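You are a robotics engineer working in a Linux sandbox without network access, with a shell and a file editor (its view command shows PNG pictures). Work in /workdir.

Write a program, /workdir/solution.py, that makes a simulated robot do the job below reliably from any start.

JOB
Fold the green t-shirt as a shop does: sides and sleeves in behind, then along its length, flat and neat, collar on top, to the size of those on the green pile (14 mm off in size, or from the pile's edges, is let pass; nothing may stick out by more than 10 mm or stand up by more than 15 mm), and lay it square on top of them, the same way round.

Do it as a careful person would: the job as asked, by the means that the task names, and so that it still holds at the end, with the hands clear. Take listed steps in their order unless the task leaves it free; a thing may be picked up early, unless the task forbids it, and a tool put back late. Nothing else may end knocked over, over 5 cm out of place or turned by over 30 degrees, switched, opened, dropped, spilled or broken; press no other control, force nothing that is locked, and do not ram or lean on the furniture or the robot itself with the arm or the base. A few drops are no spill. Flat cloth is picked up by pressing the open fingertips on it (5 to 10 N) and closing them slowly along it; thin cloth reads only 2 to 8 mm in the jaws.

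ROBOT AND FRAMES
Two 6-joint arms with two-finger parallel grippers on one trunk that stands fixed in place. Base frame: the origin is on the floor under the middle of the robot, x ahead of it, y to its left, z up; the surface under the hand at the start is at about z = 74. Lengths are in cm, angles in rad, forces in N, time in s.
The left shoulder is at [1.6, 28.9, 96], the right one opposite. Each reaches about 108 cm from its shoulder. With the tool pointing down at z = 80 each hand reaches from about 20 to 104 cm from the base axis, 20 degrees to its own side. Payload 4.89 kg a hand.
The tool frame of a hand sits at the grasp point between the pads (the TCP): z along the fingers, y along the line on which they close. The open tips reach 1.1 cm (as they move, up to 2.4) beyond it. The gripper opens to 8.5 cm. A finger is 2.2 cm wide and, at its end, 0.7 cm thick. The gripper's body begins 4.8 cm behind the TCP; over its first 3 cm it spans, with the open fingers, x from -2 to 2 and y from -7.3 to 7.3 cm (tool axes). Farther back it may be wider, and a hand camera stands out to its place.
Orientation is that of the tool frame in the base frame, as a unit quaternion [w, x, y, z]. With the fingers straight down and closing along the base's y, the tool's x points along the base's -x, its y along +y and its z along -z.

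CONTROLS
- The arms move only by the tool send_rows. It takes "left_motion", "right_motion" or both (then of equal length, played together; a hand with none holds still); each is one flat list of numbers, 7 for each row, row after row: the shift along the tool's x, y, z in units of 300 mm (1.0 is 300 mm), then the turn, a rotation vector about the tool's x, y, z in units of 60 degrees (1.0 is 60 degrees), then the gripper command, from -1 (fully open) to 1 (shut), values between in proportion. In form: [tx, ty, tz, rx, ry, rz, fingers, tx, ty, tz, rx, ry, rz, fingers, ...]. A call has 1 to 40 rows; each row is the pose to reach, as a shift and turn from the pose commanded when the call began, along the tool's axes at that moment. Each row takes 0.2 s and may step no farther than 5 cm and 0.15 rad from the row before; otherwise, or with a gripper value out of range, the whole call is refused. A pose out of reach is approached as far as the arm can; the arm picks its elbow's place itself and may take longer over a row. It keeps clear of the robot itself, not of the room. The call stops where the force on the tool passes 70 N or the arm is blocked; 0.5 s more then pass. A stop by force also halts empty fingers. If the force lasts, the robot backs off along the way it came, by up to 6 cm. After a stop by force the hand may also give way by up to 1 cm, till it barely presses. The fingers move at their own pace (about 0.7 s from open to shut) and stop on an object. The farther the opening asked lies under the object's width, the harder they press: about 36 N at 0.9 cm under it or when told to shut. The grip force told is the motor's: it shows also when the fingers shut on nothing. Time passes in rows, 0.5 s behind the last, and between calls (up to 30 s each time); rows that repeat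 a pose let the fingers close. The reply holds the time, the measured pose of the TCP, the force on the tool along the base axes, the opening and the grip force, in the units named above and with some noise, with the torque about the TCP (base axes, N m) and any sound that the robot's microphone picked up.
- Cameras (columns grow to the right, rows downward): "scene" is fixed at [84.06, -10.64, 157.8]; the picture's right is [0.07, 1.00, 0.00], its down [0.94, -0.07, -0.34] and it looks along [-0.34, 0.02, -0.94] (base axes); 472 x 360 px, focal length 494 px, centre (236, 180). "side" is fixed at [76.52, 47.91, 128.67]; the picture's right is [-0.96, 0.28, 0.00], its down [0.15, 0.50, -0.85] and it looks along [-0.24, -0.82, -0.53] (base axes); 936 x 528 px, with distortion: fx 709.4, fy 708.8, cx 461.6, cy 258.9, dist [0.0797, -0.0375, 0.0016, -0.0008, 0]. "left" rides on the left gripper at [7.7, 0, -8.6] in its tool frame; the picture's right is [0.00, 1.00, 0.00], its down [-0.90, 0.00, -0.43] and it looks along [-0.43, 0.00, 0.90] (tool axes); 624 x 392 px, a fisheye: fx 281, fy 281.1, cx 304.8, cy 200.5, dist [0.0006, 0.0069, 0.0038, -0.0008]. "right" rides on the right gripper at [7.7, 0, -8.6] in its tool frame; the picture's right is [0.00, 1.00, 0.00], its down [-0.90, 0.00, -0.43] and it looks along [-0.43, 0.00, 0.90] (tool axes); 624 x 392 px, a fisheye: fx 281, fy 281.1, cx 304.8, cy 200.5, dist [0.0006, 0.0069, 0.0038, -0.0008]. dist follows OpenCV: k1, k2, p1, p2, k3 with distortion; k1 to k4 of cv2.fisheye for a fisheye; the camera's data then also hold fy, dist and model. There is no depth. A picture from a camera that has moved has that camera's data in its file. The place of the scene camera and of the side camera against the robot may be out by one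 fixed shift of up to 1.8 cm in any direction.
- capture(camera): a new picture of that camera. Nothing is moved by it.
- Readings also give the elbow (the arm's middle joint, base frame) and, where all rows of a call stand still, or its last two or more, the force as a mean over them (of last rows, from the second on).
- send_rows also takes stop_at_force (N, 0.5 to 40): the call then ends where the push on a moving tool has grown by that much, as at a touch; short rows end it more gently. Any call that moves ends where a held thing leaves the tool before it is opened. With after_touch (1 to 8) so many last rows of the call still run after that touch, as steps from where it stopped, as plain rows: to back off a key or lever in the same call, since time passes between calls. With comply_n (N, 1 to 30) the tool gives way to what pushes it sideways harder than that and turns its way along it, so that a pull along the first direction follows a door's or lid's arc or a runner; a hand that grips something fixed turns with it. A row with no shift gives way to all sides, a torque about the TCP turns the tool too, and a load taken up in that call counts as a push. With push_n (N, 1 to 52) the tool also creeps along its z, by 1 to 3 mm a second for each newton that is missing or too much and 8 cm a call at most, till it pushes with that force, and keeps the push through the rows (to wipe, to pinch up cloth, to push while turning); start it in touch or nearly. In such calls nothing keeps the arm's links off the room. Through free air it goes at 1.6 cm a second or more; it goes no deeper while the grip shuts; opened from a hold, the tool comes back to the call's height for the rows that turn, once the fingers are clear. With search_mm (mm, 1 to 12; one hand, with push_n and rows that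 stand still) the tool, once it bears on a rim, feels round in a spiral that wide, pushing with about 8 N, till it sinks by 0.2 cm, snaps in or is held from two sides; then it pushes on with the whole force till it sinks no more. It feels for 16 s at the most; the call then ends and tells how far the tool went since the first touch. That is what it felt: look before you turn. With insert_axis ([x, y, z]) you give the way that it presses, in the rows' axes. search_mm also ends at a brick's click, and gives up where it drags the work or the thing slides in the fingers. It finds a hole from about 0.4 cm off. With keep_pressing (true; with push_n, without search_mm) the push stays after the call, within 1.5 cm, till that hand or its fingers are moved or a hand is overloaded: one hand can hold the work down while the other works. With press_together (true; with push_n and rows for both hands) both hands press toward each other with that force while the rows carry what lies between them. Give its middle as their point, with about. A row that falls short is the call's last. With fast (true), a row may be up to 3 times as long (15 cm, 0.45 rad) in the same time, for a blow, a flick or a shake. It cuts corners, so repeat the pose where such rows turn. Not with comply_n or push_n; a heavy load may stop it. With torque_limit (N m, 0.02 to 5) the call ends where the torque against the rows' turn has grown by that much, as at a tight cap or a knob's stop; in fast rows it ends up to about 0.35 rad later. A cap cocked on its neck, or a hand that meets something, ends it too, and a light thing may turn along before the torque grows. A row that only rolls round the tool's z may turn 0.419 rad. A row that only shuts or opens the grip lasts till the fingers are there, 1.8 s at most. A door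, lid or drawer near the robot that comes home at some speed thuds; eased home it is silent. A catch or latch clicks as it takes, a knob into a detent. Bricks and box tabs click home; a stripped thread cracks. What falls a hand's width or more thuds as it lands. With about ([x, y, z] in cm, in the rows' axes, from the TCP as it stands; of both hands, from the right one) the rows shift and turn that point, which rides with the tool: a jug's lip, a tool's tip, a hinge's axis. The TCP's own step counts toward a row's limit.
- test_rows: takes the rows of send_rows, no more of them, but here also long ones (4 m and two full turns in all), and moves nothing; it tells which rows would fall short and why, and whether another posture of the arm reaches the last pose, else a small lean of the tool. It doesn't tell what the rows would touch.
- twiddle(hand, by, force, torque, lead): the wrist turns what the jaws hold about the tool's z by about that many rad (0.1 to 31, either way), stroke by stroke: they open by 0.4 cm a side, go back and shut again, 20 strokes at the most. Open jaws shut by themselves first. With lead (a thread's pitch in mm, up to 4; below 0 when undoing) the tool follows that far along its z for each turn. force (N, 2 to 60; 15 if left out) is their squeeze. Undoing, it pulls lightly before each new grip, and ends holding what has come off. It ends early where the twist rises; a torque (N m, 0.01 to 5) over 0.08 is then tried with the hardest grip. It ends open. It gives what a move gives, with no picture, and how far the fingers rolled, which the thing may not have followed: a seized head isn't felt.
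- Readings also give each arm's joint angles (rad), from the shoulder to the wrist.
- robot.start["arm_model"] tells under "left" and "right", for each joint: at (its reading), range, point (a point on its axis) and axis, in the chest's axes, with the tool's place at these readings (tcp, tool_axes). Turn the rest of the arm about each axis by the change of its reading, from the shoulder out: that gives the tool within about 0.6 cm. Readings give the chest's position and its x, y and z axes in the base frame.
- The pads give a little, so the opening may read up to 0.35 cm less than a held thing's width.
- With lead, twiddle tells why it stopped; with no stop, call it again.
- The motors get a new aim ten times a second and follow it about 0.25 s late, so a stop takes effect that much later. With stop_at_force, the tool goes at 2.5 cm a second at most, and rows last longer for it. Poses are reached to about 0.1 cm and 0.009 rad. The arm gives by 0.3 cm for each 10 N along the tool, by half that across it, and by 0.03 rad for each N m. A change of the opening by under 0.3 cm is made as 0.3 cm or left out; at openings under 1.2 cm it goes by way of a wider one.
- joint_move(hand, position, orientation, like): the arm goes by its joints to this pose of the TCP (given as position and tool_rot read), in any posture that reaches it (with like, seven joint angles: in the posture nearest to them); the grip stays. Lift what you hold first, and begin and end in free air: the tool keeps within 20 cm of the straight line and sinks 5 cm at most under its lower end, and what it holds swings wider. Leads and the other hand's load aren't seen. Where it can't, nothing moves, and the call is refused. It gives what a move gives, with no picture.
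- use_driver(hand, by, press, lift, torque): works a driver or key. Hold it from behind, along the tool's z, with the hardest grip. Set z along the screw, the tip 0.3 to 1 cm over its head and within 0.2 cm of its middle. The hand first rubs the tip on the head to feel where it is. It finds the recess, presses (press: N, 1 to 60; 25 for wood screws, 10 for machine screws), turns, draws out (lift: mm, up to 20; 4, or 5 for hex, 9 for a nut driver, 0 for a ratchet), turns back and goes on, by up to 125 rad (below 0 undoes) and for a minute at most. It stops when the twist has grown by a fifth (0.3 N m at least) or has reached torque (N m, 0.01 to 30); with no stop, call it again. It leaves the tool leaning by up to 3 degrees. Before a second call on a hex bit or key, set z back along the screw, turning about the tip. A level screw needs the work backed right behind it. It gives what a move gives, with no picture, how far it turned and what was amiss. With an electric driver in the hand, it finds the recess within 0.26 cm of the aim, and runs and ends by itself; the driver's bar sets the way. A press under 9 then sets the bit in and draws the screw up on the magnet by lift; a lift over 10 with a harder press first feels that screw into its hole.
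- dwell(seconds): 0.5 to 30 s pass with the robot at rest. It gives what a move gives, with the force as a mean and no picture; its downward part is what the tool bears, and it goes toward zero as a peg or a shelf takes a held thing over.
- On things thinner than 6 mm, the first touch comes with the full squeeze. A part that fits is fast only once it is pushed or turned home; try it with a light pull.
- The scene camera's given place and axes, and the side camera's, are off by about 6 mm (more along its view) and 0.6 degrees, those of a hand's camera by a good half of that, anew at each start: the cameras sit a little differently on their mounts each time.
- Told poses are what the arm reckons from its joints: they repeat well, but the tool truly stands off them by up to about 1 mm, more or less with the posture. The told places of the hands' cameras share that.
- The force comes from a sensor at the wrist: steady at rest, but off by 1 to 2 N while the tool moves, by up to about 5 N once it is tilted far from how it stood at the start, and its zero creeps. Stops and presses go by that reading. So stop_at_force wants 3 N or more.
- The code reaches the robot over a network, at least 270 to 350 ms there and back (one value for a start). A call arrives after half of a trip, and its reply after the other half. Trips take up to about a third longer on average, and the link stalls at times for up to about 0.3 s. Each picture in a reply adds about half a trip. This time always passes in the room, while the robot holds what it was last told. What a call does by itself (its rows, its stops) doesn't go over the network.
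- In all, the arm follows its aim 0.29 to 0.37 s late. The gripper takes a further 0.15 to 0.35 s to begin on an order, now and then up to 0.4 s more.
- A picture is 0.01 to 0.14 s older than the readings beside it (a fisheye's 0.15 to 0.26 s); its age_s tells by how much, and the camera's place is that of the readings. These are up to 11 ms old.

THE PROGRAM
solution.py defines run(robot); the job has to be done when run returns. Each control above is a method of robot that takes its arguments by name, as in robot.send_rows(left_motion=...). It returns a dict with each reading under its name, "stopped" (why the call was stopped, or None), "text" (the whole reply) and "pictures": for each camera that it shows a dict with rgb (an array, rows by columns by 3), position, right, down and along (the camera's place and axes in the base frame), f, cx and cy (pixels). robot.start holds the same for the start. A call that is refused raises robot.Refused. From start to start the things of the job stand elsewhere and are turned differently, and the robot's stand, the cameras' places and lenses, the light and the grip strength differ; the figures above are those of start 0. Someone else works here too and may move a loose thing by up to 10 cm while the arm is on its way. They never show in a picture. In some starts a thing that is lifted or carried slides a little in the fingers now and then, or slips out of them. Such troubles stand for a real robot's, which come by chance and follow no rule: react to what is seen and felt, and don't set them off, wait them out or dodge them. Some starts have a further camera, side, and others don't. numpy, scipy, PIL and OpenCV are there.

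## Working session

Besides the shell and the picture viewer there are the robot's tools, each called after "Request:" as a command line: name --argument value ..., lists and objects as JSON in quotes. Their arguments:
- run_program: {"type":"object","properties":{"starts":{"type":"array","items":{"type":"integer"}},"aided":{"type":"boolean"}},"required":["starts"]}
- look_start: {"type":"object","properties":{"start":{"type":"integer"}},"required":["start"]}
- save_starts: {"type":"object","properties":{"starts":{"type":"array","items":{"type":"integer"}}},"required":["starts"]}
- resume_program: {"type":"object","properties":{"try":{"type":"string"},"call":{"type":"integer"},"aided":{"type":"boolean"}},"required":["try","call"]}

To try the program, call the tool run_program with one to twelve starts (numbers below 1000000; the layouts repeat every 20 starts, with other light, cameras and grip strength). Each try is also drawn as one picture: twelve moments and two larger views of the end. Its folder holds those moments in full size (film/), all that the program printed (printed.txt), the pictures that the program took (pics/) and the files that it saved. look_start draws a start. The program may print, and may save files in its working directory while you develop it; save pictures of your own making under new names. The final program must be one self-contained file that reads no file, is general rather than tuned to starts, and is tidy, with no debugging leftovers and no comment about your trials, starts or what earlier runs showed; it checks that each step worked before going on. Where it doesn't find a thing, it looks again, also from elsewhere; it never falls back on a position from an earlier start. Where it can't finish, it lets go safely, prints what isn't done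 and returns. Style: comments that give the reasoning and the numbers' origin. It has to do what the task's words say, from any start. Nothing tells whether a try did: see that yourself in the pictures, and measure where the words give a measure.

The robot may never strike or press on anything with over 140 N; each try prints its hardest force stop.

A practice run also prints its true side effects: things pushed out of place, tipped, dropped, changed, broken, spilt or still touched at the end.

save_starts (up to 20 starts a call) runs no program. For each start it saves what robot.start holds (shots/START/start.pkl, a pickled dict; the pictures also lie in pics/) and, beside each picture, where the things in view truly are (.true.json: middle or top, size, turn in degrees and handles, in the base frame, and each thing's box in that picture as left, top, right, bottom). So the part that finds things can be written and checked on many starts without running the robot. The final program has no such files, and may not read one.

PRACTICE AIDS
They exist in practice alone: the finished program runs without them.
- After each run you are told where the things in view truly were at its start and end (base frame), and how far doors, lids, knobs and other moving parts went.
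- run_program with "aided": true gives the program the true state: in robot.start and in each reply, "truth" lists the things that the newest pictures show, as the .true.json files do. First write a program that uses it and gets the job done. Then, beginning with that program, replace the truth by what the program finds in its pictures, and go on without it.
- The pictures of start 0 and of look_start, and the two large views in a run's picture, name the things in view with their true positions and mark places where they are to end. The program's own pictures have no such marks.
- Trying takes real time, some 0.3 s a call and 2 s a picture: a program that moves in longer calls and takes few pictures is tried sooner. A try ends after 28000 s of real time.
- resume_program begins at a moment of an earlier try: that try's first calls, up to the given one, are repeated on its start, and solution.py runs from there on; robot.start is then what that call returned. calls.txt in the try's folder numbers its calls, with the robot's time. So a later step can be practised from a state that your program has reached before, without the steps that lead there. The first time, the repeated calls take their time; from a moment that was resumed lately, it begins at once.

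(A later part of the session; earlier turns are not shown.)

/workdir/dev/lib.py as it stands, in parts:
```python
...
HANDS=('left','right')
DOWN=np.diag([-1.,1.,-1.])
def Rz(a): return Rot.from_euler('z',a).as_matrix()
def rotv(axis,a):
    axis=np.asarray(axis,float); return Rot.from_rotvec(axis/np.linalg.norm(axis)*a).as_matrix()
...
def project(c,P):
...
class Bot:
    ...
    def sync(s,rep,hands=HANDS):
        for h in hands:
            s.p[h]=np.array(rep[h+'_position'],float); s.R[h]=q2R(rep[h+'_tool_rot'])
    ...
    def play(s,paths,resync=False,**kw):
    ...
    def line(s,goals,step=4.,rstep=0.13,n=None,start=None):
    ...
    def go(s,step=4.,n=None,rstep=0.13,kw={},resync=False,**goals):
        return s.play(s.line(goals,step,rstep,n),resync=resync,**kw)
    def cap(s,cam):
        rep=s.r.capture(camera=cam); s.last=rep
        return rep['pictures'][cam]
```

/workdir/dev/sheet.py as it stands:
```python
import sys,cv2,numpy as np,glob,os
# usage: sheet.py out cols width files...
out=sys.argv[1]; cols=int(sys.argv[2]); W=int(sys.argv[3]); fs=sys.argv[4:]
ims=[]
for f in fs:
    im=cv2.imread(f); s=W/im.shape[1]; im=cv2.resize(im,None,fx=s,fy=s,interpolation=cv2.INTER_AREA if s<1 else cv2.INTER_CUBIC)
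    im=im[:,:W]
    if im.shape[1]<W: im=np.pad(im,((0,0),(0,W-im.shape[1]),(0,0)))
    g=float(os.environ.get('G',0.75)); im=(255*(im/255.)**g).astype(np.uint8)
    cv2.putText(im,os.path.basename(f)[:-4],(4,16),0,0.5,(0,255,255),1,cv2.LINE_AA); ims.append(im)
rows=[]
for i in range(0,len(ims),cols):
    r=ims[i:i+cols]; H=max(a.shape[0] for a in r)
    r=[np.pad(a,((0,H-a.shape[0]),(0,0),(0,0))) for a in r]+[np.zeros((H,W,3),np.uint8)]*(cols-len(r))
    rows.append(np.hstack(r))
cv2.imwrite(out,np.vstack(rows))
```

View /workdir/dev/s.png

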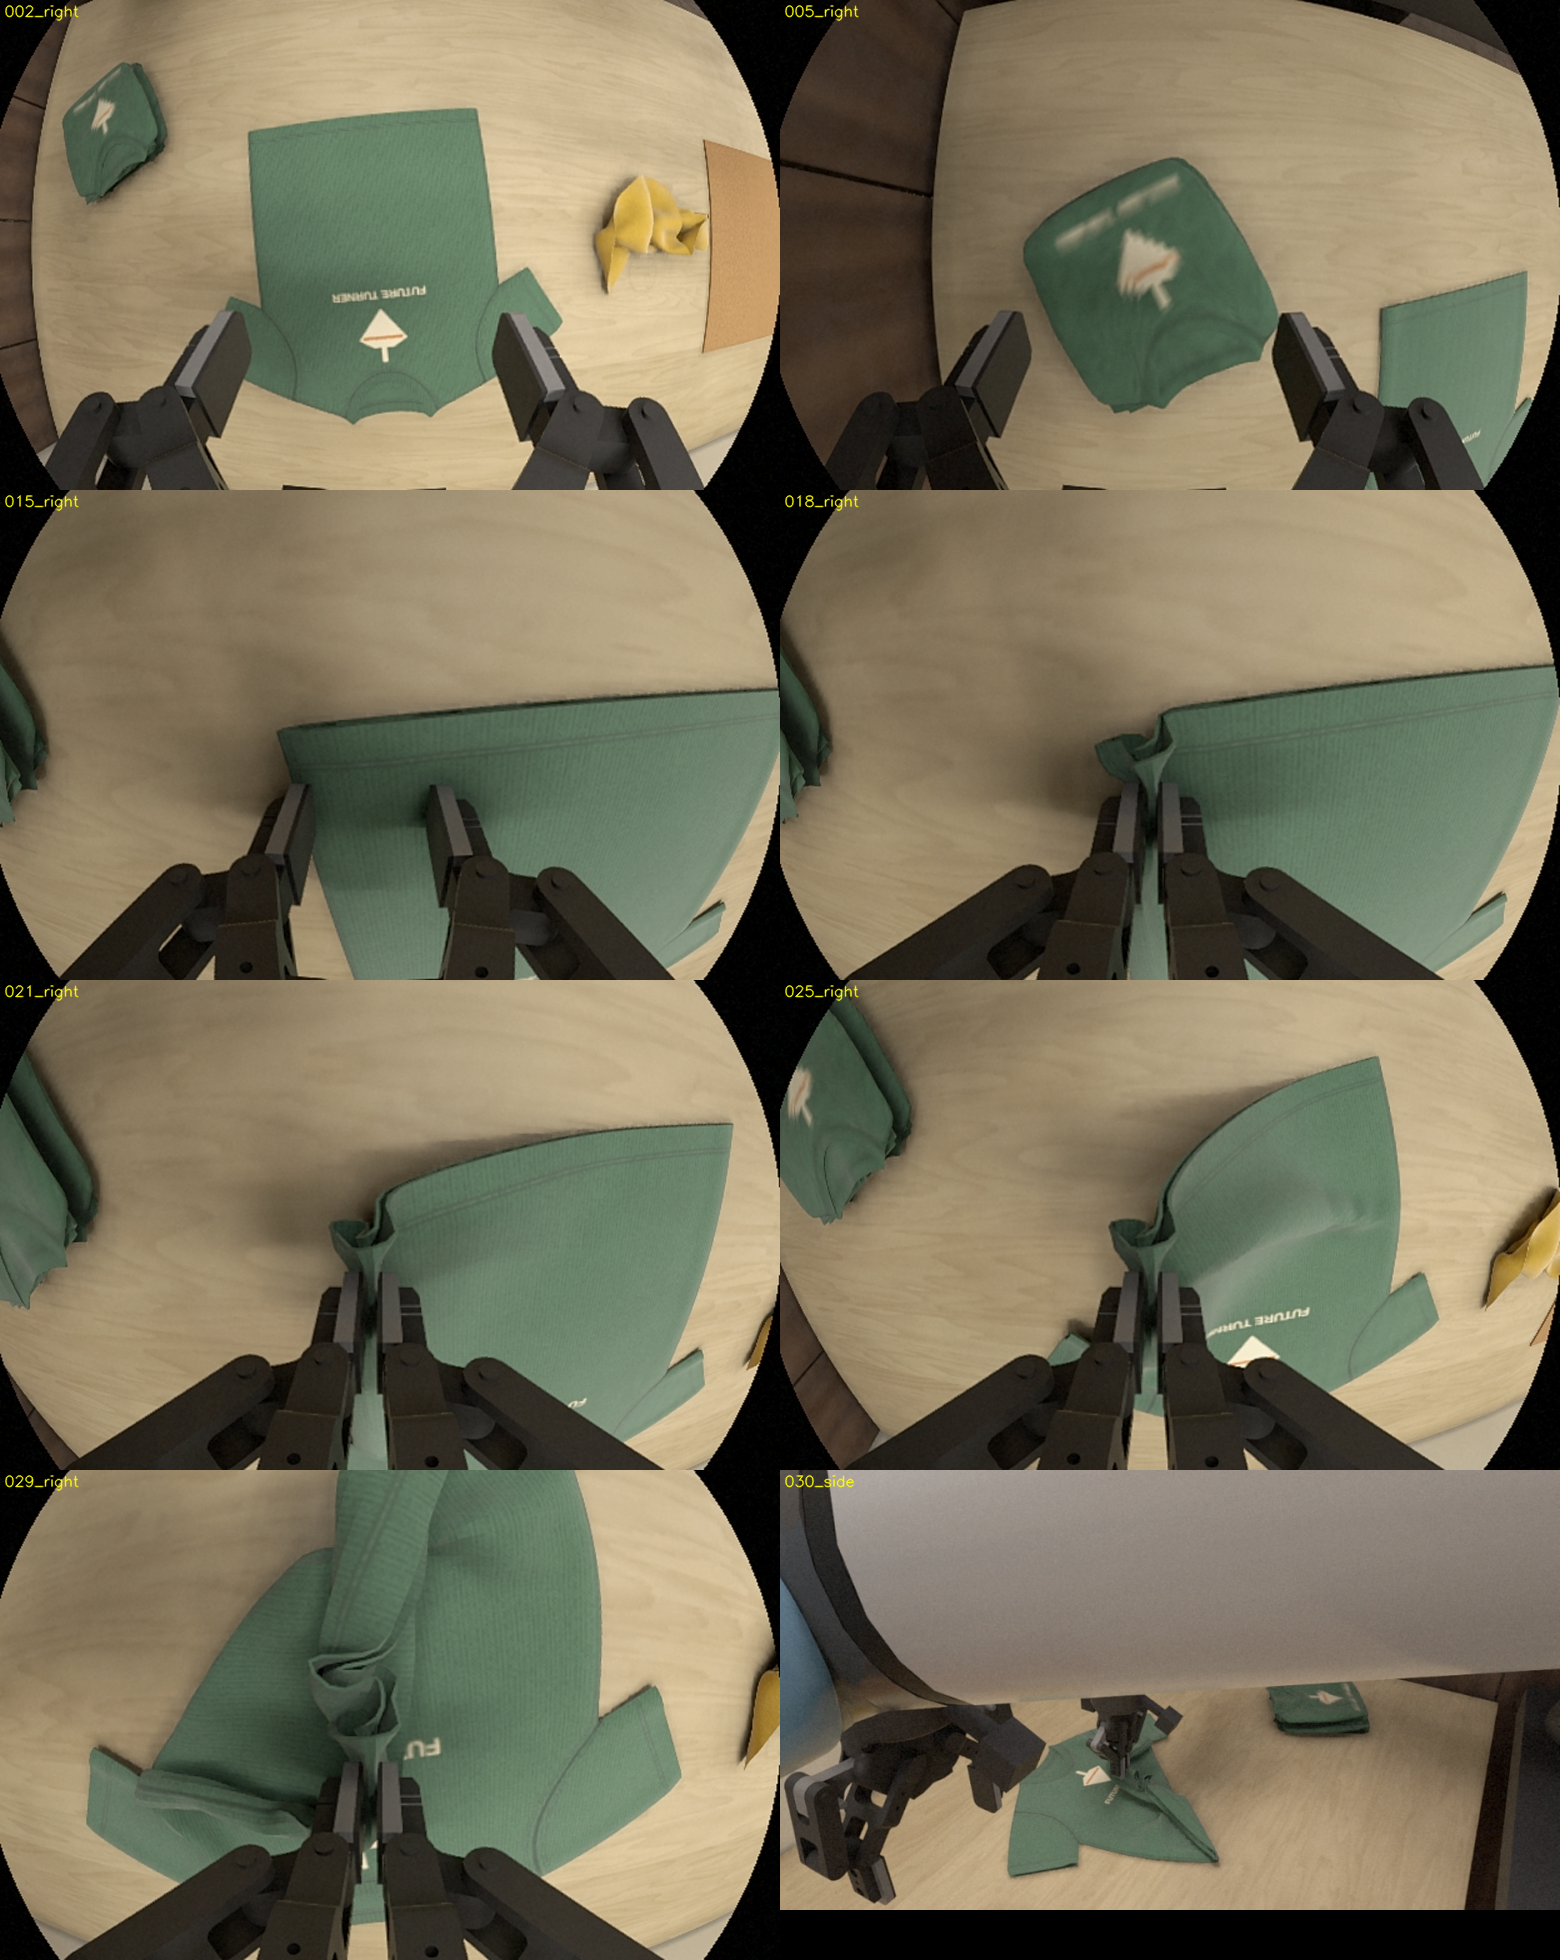

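```bash
cd /workdir; cat >> dev/lib.py <<'E'
def loadpic(path):
    import json
    c=json.load(open(path[:-4]+'.json')); c['rgb']=cv2.imread(path)[:,:,::-1].copy()
    return c
def ortho2(c,z,o,yaw,ha,hb,res=0.1):
    "picture up = direction yaw; returns image, centre o"
    a=np.arange(ha,-ha,-res); bb=np.arange(hb,-hb,-res)
    A,B=np.meshgrid(a,bb,indexing='ij')
    X=o[0]+A*np.cos(yaw)-B*np.sin(yaw); Y=o[1]+A*np.sin(yaw)+B*np.cos(yaw)
    uv=project(c,np.stack([X,Y,np.full_like(X,z)],-1)).astype(np.float32)
    return cv2.remap(np.ascontiguousarray(c['rgb']),uv[...,0],uv[...,1],cv2.INTER_CUBIC)
def grid(im,ha,hb,res,step=5):
    im=im.copy()
    for a in np.arange(-50,51,step):
        r=int(round((ha-a)/res)); c=int(round((hb-a)/res))
        ov=im.copy()
        cv2.line(ov,(0,r),(im.shape[1],r),(255,255,0),1); cv2.line(ov,(c,0),(c,im.shape[0]),(255,255,0),1)
        im=cv2.addWeighted(ov,0.35,im,0.65,0)
        cv2.putText(im,str(a),(2,r-2),0,0.4,(255,0,0),1); cv2.putText(im,str(a),(c+2,12),0,0.4,(255,0,0),1)
    return im
E
cat > dev/o1.py <<'E'
import sys; sys.path.insert(0,'dev')
from lib import *
c=loadpic('runs/002_start2/pics/002_right.png')
yaw=np.arctan2(1.7,16)
a=grid(ortho2(c,74.3,[67.5,0.4],yaw,22,27,0.06),22,27,0.06)
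c=loadpic('runs/002_start2/pics/005_right.png')
b=grid(ortho2(c,77.3,[48.6,-36.2],np.radians(29),11,11,0.03),11,11,0.03,2)
cv2.imwrite('dev/s.png',np.hstack([a,b])[:,:,::-1])
E
python3 dev/o1.py
```

```text
(no output)
```

View /workdir/dev/s.png

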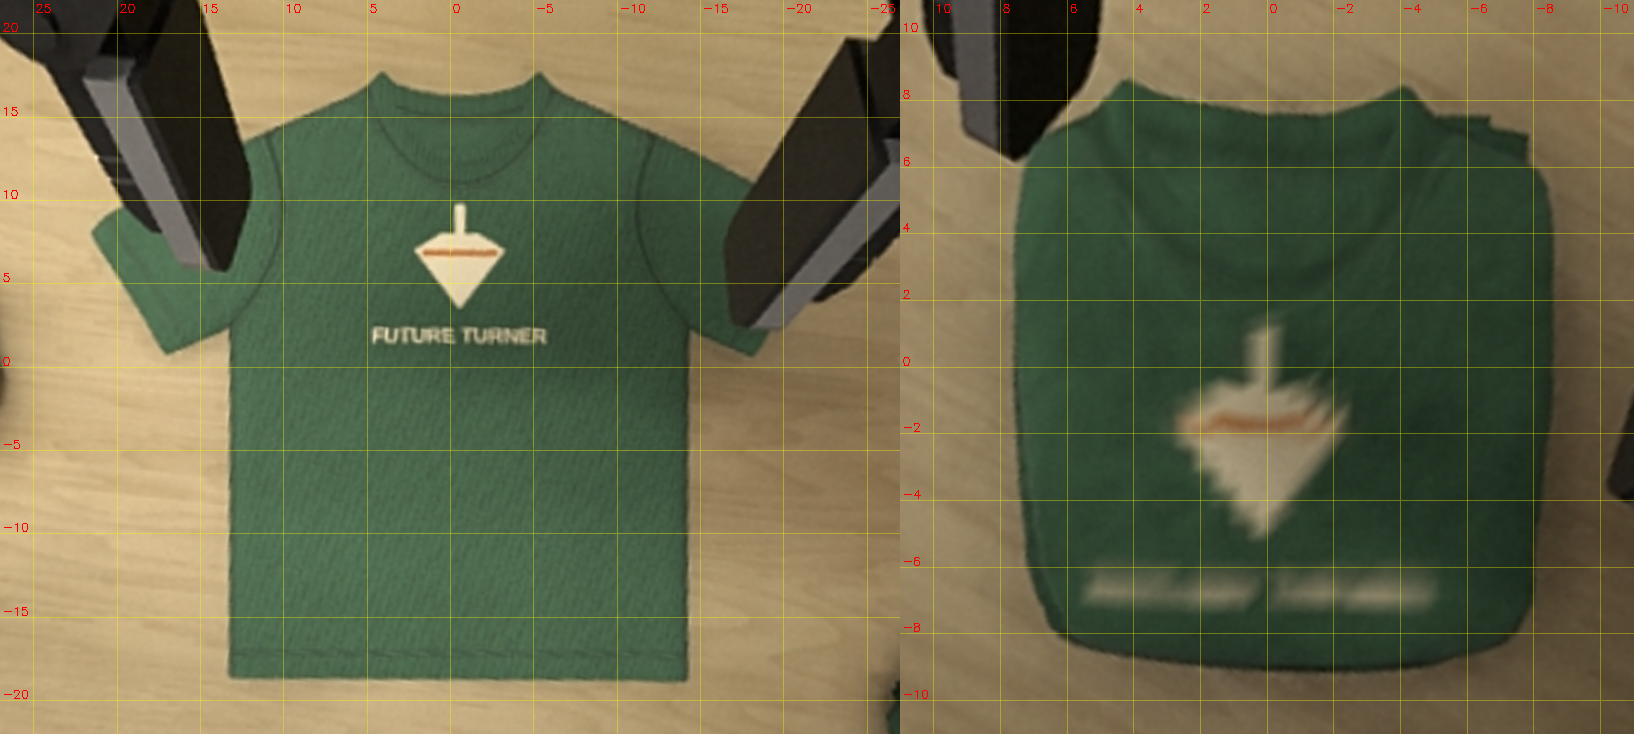

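```bash
cd /workdir
cat >> dev/lib.py <<'E'
TIP=2.38
TZ=74.05
def u2(a): return np.array([np.cos(a),np.sin(a),0.])
UP=np.array([0,0,1.])
def ori(yaw,lean=None,ang=0):
    "yaw: turn about the vertical from DOWN (0: closes along y, camera toward robot); hand body leans toward horizontal direction lean by ang deg"
    R=Rz(yaw)@DOWN
    if lean is not None and ang: R=rotv(np.cross(UP,lean),np.radians(ang))@R
    return R
def tcp(tip,R): return np.asarray(tip,float)-TIP*R[:,2]
def tipof(b,h): return b.p[h]+TIP*b.R[h][:,2]
def shirt_frame(sh):
    oc=np.array(sh['own_corners']); o=(oc[0]+oc[1])/2; d=np.array(sh['neck'])-o
    return o,np.arctan2(d[1],d[0])
def F(o,yaw): return lambda s,t,z=0: np.array([o[0],o[1],TZ])+s*u2(yaw)+t*u2(yaw+np.pi/2)+z*UP
def through(b,ways,step=2.,rstep=0.12):
    "ways: list of {hand:(tip,R,g)}"
    cur={h:(b.p[h],b.R[h],b.g[h]) for h in ways[0]}; out={h:[] for h in ways[0]}
    for w in ways:
        w=dict(w); st=w.pop('step',step); n=w.pop('n',None)
        seg=b.line({h:(tcp(t,R),R,g) for h,(t,R,g) in w.items()},st,rstep,n,cur)
        for h in seg: out[h]+=seg[h]; cur[h]=seg[h][-1]
    return out
def move(b,ways,step=2.,rstep=0.12,resync=False,**kw):
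    ways=[dict(w) for w in ways]
    hs=[h for h in ways[0] if h in HANDS]
    cur={h:(b.p[h],b.R[h],b.g[h]) for h in hs}; out={h:[] for h in hs}
    for w in ways:
        st=w.pop('step',step); n=w.pop('n',None)
        seg=b.line({h:(tcp(t,R),R,g) for h,(t,R,g) in w.items()},st,rstep,n,cur)
        for h in seg: out[h]+=seg[h]; cur[h]=seg[h][-1]
    return b.play(out,resync=resync,**kw)
def truth(rep):
    T={}
    for t in rep.get('truth',[]): T.setdefault(t['name'],t)
    return T
def look(b,h,x,y,z=104,yaw=0,name=None):
    R=ori(yaw,u2(yaw),25)
    b.go(**{h:(np.array([x,y,z]),R,8.5)},step=4.5,rstep=0.145)
    return b.cap(h)
E
cat > solution.py <<'E'
import sys,os
sys.path.insert(0,'/workdir/dev')
from lib import *
SG={'left':1,'right':-1}
def run(robot):
    b=Bot(robot)
    o,yaw=shirt_frame(truth(robot.start)['green t-shirt']); P=F(o,yaw)
    W=3.0; tg=12.5; sg=30.0
    R={h:ori(yaw-SG[h]*np.pi/2) for h in HANDS}
    move(b,[{h:(P(sg,SG[h]*tg,8),R[h],W) for h in HANDS},{h:(P(sg,SG[h]*tg,0.6),R[h],W) for h in HANDS}],step=4.5,rstep=0.145)
    b.go(left=(None,None,W),right=(None,None,W),n=7,kw=dict(push_n=7),resync=True)
    b.cap('right')
    b.go(left=(None,None,0),right=(None,None,0),n=4,kw=dict(push_n=7),resync=True)
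    b.cap('right');b.cap('left')
    move(b,[{h:(P(sg-2,SG[h]*tg,4),R[h],0) for h in HANDS},{h:(P(sg-12,SG[h]*tg,24),R[h],0) for h in HANDS},{h:(P(sg-14,SG[h]*tg,34),R[h],0) for h in HANDS}],step=2)
    b.cap('scene');b.cap('side');b.cap('right')
    Q=F([38,3],0)
    R0={h:ori(-SG[h]*np.pi/2) for h in HANDS}
    R1={h:ori(-SG[h]*np.pi/2,u2(np.pi),45) for h in HANDS}
    move(b,[{h:(Q(38,SG[h]*tg,33),R0[h],0) for h in HANDS},{'n':4,**{h:(Q(38,SG[h]*tg,33),R0[h],0) for h in HANDS}}],step=2)
    b.cap('scene');b.cap('side')
    move(b,[{h:(Q(20,SG[h]*tg,16),R0[h],0) for h in HANDS}],step=2)
    b.cap('scene');b.cap('side')
    move(b,[{h:(Q(6,SG[h]*tg,3),R1[h],0) for h in HANDS},{h:(Q(3,SG[h]*tg,1.5),R1[h],0) for h in HANDS}],step=2)
    b.cap('scene');b.cap('side')
    move(b,[{h:(Q(3,SG[h]*tg,1.8),R1[h],2) for h in HANDS},{h:(Q(-1,SG[h]*tg,5),R1[h],2) for h in HANDS},{h:(Q(-1,SG[h]*tg,15),R0[h],2) for h in HANDS}],step=2)
    b.go(left=([50,40,105],DOWN,8.5),right=([50,-10,105],DOWN,8.5),step=4.5,rstep=0.145)
    look(b,'right',55,3,104)
E
```

```text
(no output)
```

Request:
run_program --starts '[10]' --aided true

```text
start 10: the program ran to its end; ended at 40 s after 23 calls; force stops 0; side effects: none; picture: runs/003_start10/film.png
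truly, at the start (base frame, cm): green t-shirt middle [58.3, -1.8, 74.2], its own corners (two of the hem, then the upper outer ends) [[39.4, 10.8, 74.2], [40.7, -16.1, 74.4], [68.0, -22.3, 74.3], [66.0, 19.5, 74.3]], the middle of its top edge [74.3, -1.0, 74.2], 100% lying open; duster middle [61.2, 38.0, 75.8], its own corners [[58.7, 49.2, 74.5], [60.5, 39.5, 74.1], [70.2, 29.5, 74.8], [55.1, 40.9, 74.3]], 25% lying open; folded green t-shirt middle [67.9, -34.1, 77.0], turned -85.0 degrees; folded green t-shirt middle [67.7, -33.6, 75.0], turned -88.0 degrees
truly, at the end (base frame, cm): green t-shirt middle [51.4, 3.1, 74.4], its own corners (two of the hem, then the upper outer ends) [[69.4, 16.1, 74.2], [68.6, -10.1, 75.1], [44.0, -16.6, 74.8], [45.9, 19.9, 74.1]], the middle of its top edge [35.8, 3.3, 74.2], 97% lying open; duster middle [61.2, 38.0, 75.8], its own corners [[58.7, 49.2, 74.5], [60.5, 39.5, 74.1], [70.2, 29.5, 74.8], [55.1, 40.9, 74.3]], 25% lying open
[3.8|2.8] l p[69.44, 11.29, 77.02] cmd[69.41 11.28 77.03] F[0.5, -0.2, 0.6] w2.97 gf0.0 r p[70.61, -13.68, 77.0] cmd[ 70.62 -13.69  77.03] F[-0.1, 0.5, 1.0] w2.97 gf0.0 
[6.1|5.9] l p[69.42, 11.29, 76.54] cmd[69.41 11.28 77.03] F[-0.6, 0.3, 6.6] w3.0 gf0.4 r p[70.61, -13.66, 76.51] cmd[ 70.62 -13.69  77.03] F[-1.4, 0.3, 7.5] w3.0 gf1.4 
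[9.5|10.4] l p[69.4, 11.24, 76.58] cmd[69.42 11.29 76.54] F[-1.3, 1.0, 7.9] w0.27 gf28.6 r p[70.64, -13.64, 76.59] cmd[ 70.61 -13.66  76.51] F[-1.8, 1.3, 6.6] w0.27 gf28.6 
[15.6|16.2] l p[55.31, 10.59, 109.97] cmd[ 55.43  10.61 110.43] F[0.4, -0.2, -0.7] w0.27 gf29.2 r p[56.51, -14.23, 109.98] cmd[ 56.63 -14.37 110.43] F[0.1, 0.6, 0.0] w0.27 gf28.5 
[21.0|10.7] l p[75.81, 15.47, 109.12] cmd[ 76.    15.5  109.43] F[-0.5, -0.6, 0.3] w0.27 gf28.7 r p[75.85, -9.36, 109.01] cmd[ 76.    -9.5  109.43] F[-0.8, 0.4, -0.5] w0.27 gf28.6 
[25.5|9.3] l p[57.89, 15.5, 92.06] cmd[58.   15.5  92.43] F[0.9, -0.5, -0.2] w0.27 gf28.7 r p[57.92, -9.5, 92.01] cmd[58.   -9.5  92.43] F[-0.7, 0.9, 0.2] w0.27 gf29.2 
[30.0|12.4] l p[39.29, 15.58, 76.76] cmd[39.32 15.5  77.23] F[0.1, -1.5, -1.3] w0.27 gf28.7 r p[39.24, -9.61, 76.77] cmd[39.32 -9.5  77.23] F[0.6, 1.1, 1.2] w0.27 gf28.7 
[34.1|5.7] l p[36.89, 15.58, 91.03] cmd[37.   15.5  91.43] F[0.1, 0.4, 0.0] w2.01 gf0.1 r p[36.91, -9.47, 91.02] cmd[37.   -9.5  91.43] F[-0.4, -0.1, -0.2] w1.95 gf0.0 
[37.2|1.6] l p[49.9, 40.03, 104.66] cmd[ 50.  40. 105.] F[-0.2, -0.5, 0.0] w8.52 gf0.1 r p[49.92, -9.93, 104.57] cmd[ 50. -10. 105.] F[-0.1, 0.1, 0.0] w8.49 gf0.0 
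[39.0|1.0] r p[54.83, 3.13, 103.62] cmd[ 55.   3. 104.] F[-1.4, 0.3, -0.2] w8.49 gf0.0
```

```bash
cd /workdir; ls runs; ls runs/*start10/pics/*.png
```

```text
002_start2
003_start10
runs/003_start10/pics/000_left.png
runs/003_start10/pics/000_right.png
runs/003_start10/pics/000_scene.png
runs/003_start10/pics/000_side.png
runs/003_start10/pics/004_right.png
runs/003_start10/pics/006_right.png
runs/003_start10/pics/007_left.png
runs/003_start10/pics/010_scene.png
runs/003_start10/pics/011_side.png
runs/003_start10/pics/012_right.png
runs/003_start10/pics/015_scene.png
runs/003_start10/pics/016_side.png
runs/003_start10/pics/018_scene.png
runs/003_start10/pics/019_side.png
runs/003_start10/pics/021_scene.png
runs/003_start10/pics/022_side.png
runs/003_start10/pics/027_right.png
```

```bash
cd /workdir; R=runs/003_start10/pics; python3 dev/sheet.py dev/s.png 3 520 $R/004_right.png $R/006_right.png $R/012_right.png $R/011_side.png $R/016_side.png $R/019_side.png $R/022_side.png $R/021_scene.png $R/027_right.png
```

```text
(no output)
```

View /workdir/dev/s.png

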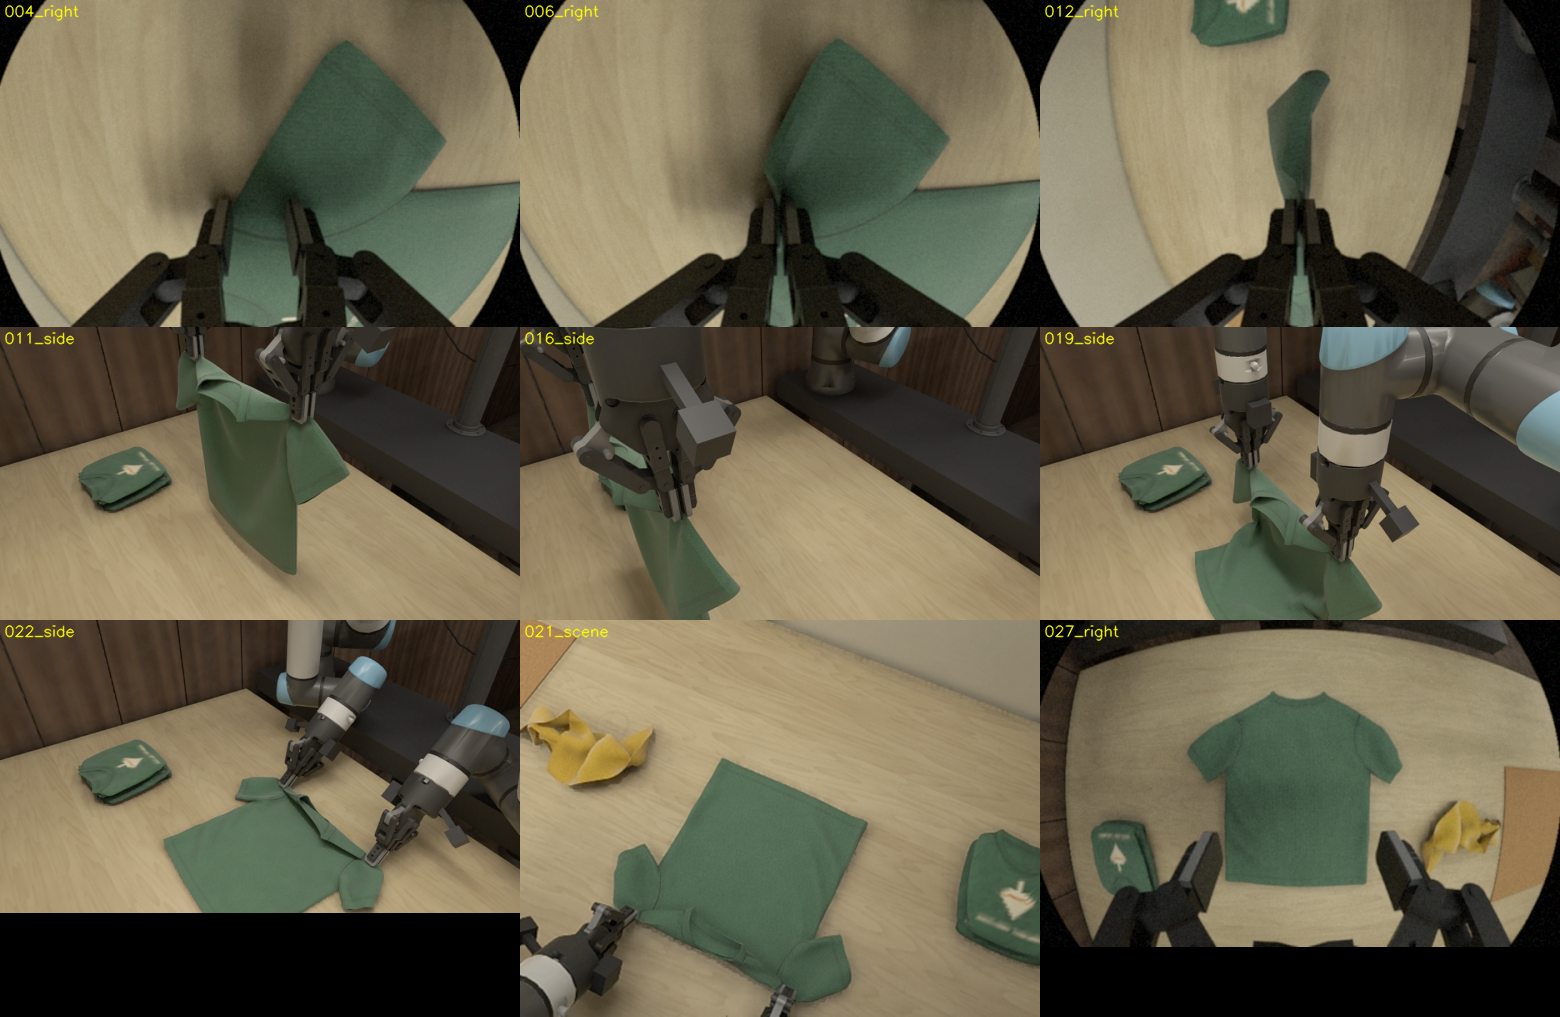

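```bash
cd /workdir; cat > dev/ov.py <<'E'
import sys; sys.path.insert(0,'dev')
from lib import *
# ov.py x y half z files...
x,y,h,z=map(float,sys.argv[1:5]); fs=sys.argv[5:]
n=len(fs); cols=min(n,3); px={1:700,2:650}.get(n,520)
res=2*h/px
ims=[]
for f in fs:
    im=ortho2(loadpic(f),z,[x,y],0,h,h,res)[:px,:px]
    g=im[...,1].astype(float); im=np.clip(im*(190/np.percentile(g,90)),0,255).astype(np.uint8)
    im=grid(im,h,h,res,5 if h>14 else 2); cv2.putText(im,'/'.join(f.split('/')[1::2]),(30,px-8),0,0.5,(0,0,255),1); ims.append(im)
while len(ims)%cols: ims.append(ims[0]*0)
cv2.imwrite('dev/s.png',np.vstack([np.hstack(ims[i:i+cols]) for i in range(0,len(ims),cols)])[:,:,::-1])
E
python3 dev/ov.py 52 3 24 74.3 runs/003_start10/pics/027_right.png; tail -5 runs/003_start10/calls.txt
```

```text
19 30.8 s capture
20 34.1 s send_rows
21 37.2 s send_rows
22 39.0 s send_rows
23 39.3 s capture
```

View /workdir/dev/s.png

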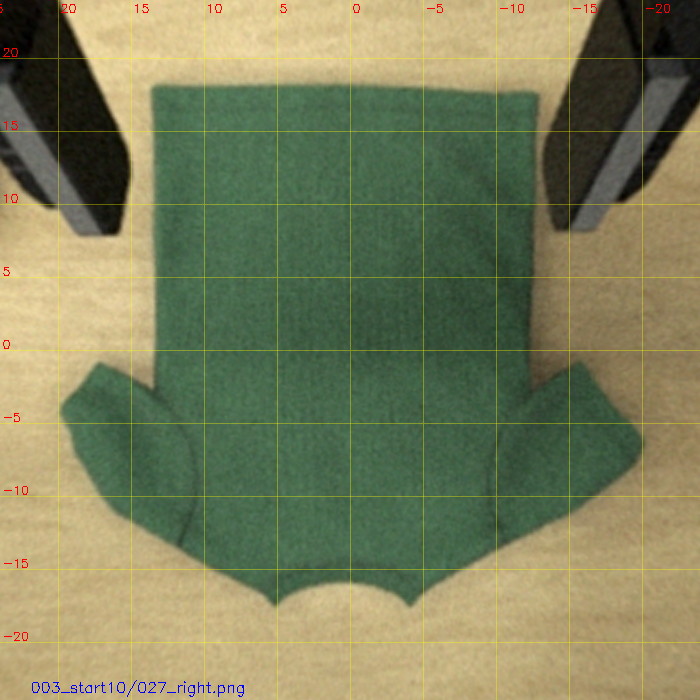

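```bash
cd /workdir; cat >> dev/lib.py <<'E'
def settle(b,hs=HANDS):
    b.sync(b.last,hs)
def pinch(b,spec,W=3.0,force=7,shift=1.0,n=6,hover=7):
    "spec: hand:(inner finger point, outward dir, R)"
    c={h:p+d*W/2 for h,(p,d,R) in spec.items()}
    move(b,[{h:(c[h]+UP*hover,spec[h][2],W) for h in spec},{h:(c[h]+UP*0.7,spec[h][2],W) for h in spec}],step=4.5,rstep=0.145)
    b.go(**{h:(None,None,W) for h in spec},n=7,kw=dict(push_n=force),resync=True)
    b.go(**{h:(b.p[h]-spec[h][1]*(W/2-0.15)*shift,None,0) for h in spec},n=n,kw=dict(push_n=force),resync=True)
    for h in spec: b.p[h]=b.p[h]-UP*0.35
def park(b):
    b.go(left=([50,40,105],DOWN,8.5),right=([50,-30,105],DOWN,8.5),step=4.5,rstep=0.145,resync=True)
E
cat > solution.py <<'E'
import sys,os
sys.path.insert(0,'/workdir/dev')
from lib import *
def side(b,P,yaw,sg,far,near,hem,sl,E=8.0):
    out=u2(yaw+np.pi/2)*sg
    R=ori(yaw+np.pi)
    pts={far:hem,near:sl}
    pinch(b,{h:(P(s,sg*t),out,R) for h,(s,t) in pts.items()})
    b.cap(far);b.cap(near)
    ways=[]
    for a in np.linspace(0,1,9)[1:]:
        w={}
        for h,(s,t) in pts.items():
            d=t-E-0.35
            w[h]=(P(s,sg*(E+0.35+d*np.cos(a*np.pi)),1.3*a+0.8*d*np.sin(a*np.pi)+0.5*np.sin(a*np.pi)),ori(yaw+np.pi,-out,45*max(0,(a-0.3)/0.7)),0)
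        ways.append(w)
    move(b,ways[:4],step=2); b.cap('side')
    move(b,ways[4:],step=2); b.cap('side');b.cap(far)
    w=ways[-1]
    move(b,[{h:(t+UP*0.4,R,2.0) for h,(t,R,g) in w.items()},{'n':2,**{h:(t+UP*0.4,R,2.0) for h,(t,R,g) in w.items()}},{h:(t-out*3+UP*3,R,2.0) for h,(t,R,g) in w.items()},{h:(t-out*3+UP*12,ori(yaw+np.pi),2.0) for h,(t,R,g) in w.items()}],resync=True)
def run(robot):
    b=Bot(robot)
    P=F([69.3,3.1],np.pi)
    b.go(right=([45,-18,95],DOWN,3),left=([66,8,95],DOWN,3),step=4.5,rstep=0.145)
    side(b,P,np.pi,1,'left','right',(2,10.8),(24,17.0))
    park(b);b.cap('side')
    look(b,'right',55,3,104)
    b.go(right=([66,-2,95],DOWN,3),left=([45,22,95],DOWN,3),step=4.5,rstep=0.145)
    side(b,P,np.pi,-1,'right','left',(2,10.8),(23,16.5))
    park(b);b.cap('side')
    look(b,'right',55,3,104)
E
```

```text
(no output)
```

Request:
resume_program --try "runs/003_start10" --call 23 --aided true

```text
start 10: the program ran to its end; ended at 96 s after 32 calls; force stops 0; side effects: none; picture: runs/004_start10/film.png
truly, at the start (base frame, cm): green t-shirt middle [58.3, -1.8, 74.2], its own corners (two of the hem, then the upper outer ends) [[39.4, 10.8, 74.2], [40.7, -16.1, 74.4], [68.0, -22.3, 74.3], [66.0, 19.5, 74.3]], the middle of its top edge [74.3, -1.0, 74.2], 100% lying open; duster middle [61.2, 38.0, 75.8], its own corners [[58.7, 49.2, 74.5], [60.5, 39.5, 74.1], [70.2, 29.5, 74.8], [55.1, 40.9, 74.3]], 25% lying open; folded green t-shirt middle [67.9, -34.1, 77.0], turned -85.0 degrees; folded green t-shirt middle [67.7, -33.6, 75.0], turned -88.0 degrees
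truly, at the end (base frame, cm): green t-shirt middle [51.9, 3.3, 74.7], its own corners (two of the hem, then the upper outer ends) [[69.8, 8.2, 75.1], [68.8, -1.4, 76.1], [45.1, 4.6, 75.5], [46.8, 4.4, 76.8]], the middle of its top edge [36.2, 3.3, 74.2], 60% lying open; duster middle [61.2, 38.0, 75.8], its own corners [[58.7, 49.2, 74.5], [60.5, 39.5, 74.1], [70.2, 29.5, 74.8], [55.1, 40.9, 74.3]], 25% lying open
6|7.8] l p[67.37, -9.25, 76.53] cmd[67.3  -9.2  77.13] F[-0.5, -0.2, 7.5] w3.09 gf0.7 r p[45.25, -15.39, 76.54] cmd[ 45.3  -15.4   77.13] F[-1.1, 0.7, 8.5] w3.0 gf0.4 
[50.8|8.1] l p[67.36, -8.02, 76.63] cmd[67.37 -7.9  76.53] F[-0.1, -1.9, 6.0] w0.33 gf9.2 r p[45.3, -14.12, 76.6] cmd[ 45.25 -14.04  76.54] F[-0.4, -1.9, 8.2] w0.36 gf8.6 
[54.4|9.5] l p[67.31, -4.53, 79.5] cmd[67.3  -4.72 79.48] F[-0.1, -0.2, 0.1] w0.33 gf8.6 r p[45.27, -4.68, 84.62] cmd[45.3  -4.72 84.44] F[0.4, 0.4, 0.1] w0.33 gf7.8 
[57.4|10.1] l p[67.22, -0.94, 77.05] cmd[67.3  -1.12 77.03] F[-0.5, 0.8, 0.7] w0.33 gf8.6 r p[45.28, 5.14, 77.23] cmd[45.3   5.08 77.03] F[1.8, 0.2, 0.9] w0.33 gf8.1 
[61.7|8.0] l p[67.31, 0.32, 89.73] cmd[67.3   0.2  89.73] F[0.1, 0.0, -0.7] w2.04 gf0.0 r p[45.32, 6.34, 89.93] cmd[45.3   6.4  89.73] F[-0.8, -0.3, -0.1] w2.04 gf0.1 
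[64.9|1.6] l p[50.09, 40.1, 104.91] cmd[ 50.  40. 105.] F[0.4, 0.3, -0.1] w8.52 gf0.1 r p[50.11, -30.0, 105.03] cmd[ 50. -30. 105.] F[-0.2, 0.9, -0.5] w8.52 gf0.0 
[68.1|1.8] r p[55.0, 3.03, 103.68] cmd[ 55.   3. 104.] F[-1.3, 0.5, -0.1] w8.52 gf0.0 
[70.5|1.2] r p[66.0, -2.04, 94.79] cmd[66. -2. 95.] F[-1.0, 0.1, -0.1] w3.0 gf0.1 l p[44.83, 21.98, 95.06] cmd[45. 22. 95.] F[-0.1, 0.2, 0.5] w3.03 gf0.1 
[72.8|2.9] r p[67.23, 15.28, 76.78] cmd[67.3  15.4  77.13] F[-0.9, 0.1, 0.2] w3.0 gf0.1 l p[46.03, 21.15, 77.15] cmd[46.3  21.1  77.13] F[0.6, 0.2, 0.4] w3.03 gf0.2 
[75.2|8.8] r p[67.3, 15.26, 76.49] cmd[67.3  15.4  77.13] F[-1.9, 1.2, 7.8] w3.03 gf0.5 l p[46.1, 21.15, 76.72] cmd[46.3  21.1  77.13] F[-0.6, 0.7, 5.8] w3.03 gf0.6 
[77.3|8.3] r p[67.31, 14.0, 76.59] cmd[67.3  13.91 76.49] F[-0.1, 2.4, 7.5] w0.27 gf4.8 l p[46.12, 19.85, 76.76] cmd[46.1  19.8  76.72] F[0.1, 2.1, 7.8] w0.36 gf8.6 
[80.8|9.1] r p[67.27, 10.8, 79.45] cmd[67.3  10.92 79.48] F[-1.0, 0.5, 0.9] w0.27 gf4.8 l p[46.29, 10.89, 84.19] cmd[46.3  10.92 84.04] F[0.1, -0.2, -0.3] w0.33 gf8.6 
[83.9|9.5] r p[67.29, 7.14, 76.93] cmd[67.3   7.32 77.03] F[-1.7, 0.3, 0.0] w0.24 gf4.1 l p[46.25, 1.53, 77.13] cmd[46.3   1.62 77.03] F[0.4, -1.8, -0.3] w0.33 gf7.5 
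[88.2|8.0] r p[67.43, 5.86, 89.63] cmd[67.3   6.   89.73] F[-0.6, 0.2, -0.4] w1.95 gf0.0 l p[46.35, 0.33, 89.9] cmd[46.3   0.3  89.73] F[0.6, -0.4, -0.2] w2.04 gf0.0 
[91.2|1.4] l p[49.83, 40.07, 104.94] cmd[ 50.  40. 105.] F[0.3, -0.2, -0.5] w8.49 gf0.1 r p[49.99, -29.93, 105.22] cmd[ 50. -30. 105.] F[0.0, 0.6, 0.5] w8.52 gf0.0 
[95.1|2.2] r p[55.04, 2.88, 104.15] cmd[ 55.   3. 104.] F[-0.7, 0.7, 0.1] w8.52 gf0.1
```

```bash
cd /workdir; cat > dev/last.sh <<'E'
#!/bin/bash
# contact sheet of last run's pictures (skips the first ones)
cd /workdir; R=$(ls -d runs/* | tail -1); F=$(ls $R/pics/*.png | grep -v '/000_' | grep -E "${1:-.}"); echo $R $(for f in $F; do basename $f; done)
python3 dev/sheet.py dev/s.png ${2:-3} ${3:-520} $F
E
chmod +x dev/last.sh; dev/last.sh
```

```text
runs/004_start10 029_right.png 036_left.png 037_right.png 040_side.png 043_side.png 044_left.png 048_side.png 050_right.png 057_right.png 058_left.png 060_side.png 063_side.png 064_right.png 068_side.png 070_right.png
```

```bash
cd /workdir; dev/last.sh '036|037|040|043|044|048|050|068|070'
```

```text
runs/004_start10 036_left.png 037_right.png 040_side.png 043_side.png 044_left.png 048_side.png 050_right.png 068_side.png 070_right.png
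```

View /workdir/dev/s.png

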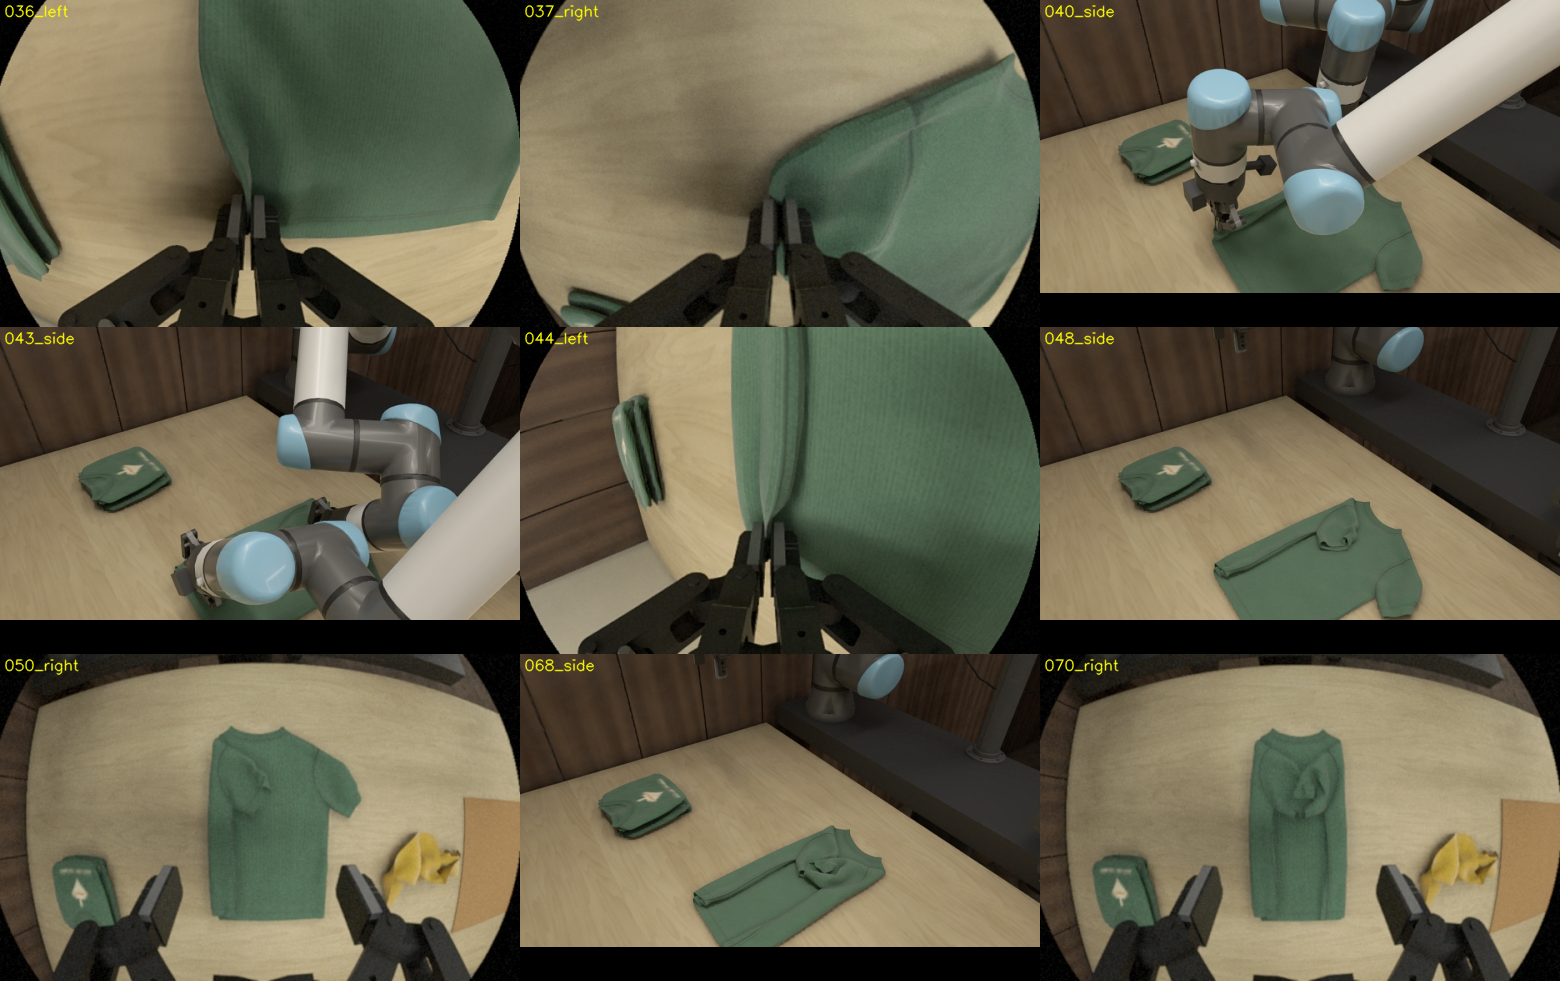

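```bash
cd /workdir; python3 dev/ov.py 52 3 20 74.8 runs/004_start10/pics/070_right.png; python3 -c "
import cv2,numpy as np
a=cv2.imread('dev/s.png'); b=cv2.imread('runs/004_start10/pics/068_side.png')[290:528,290:660]; c=cv2.imread('runs/004_start10/pics/048_side.png')[290:528,290:660]
f=lambda b:(255*(cv2.resize(b,(545,350),interpolation=cv2.INTER_CUBIC)/255)**0.7).astype(np.uint8)
cv2.imwrite('dev/s.png',np.hstack([a,np.vstack([f(c),f(b)])]))"
```

```text
(no output)
```

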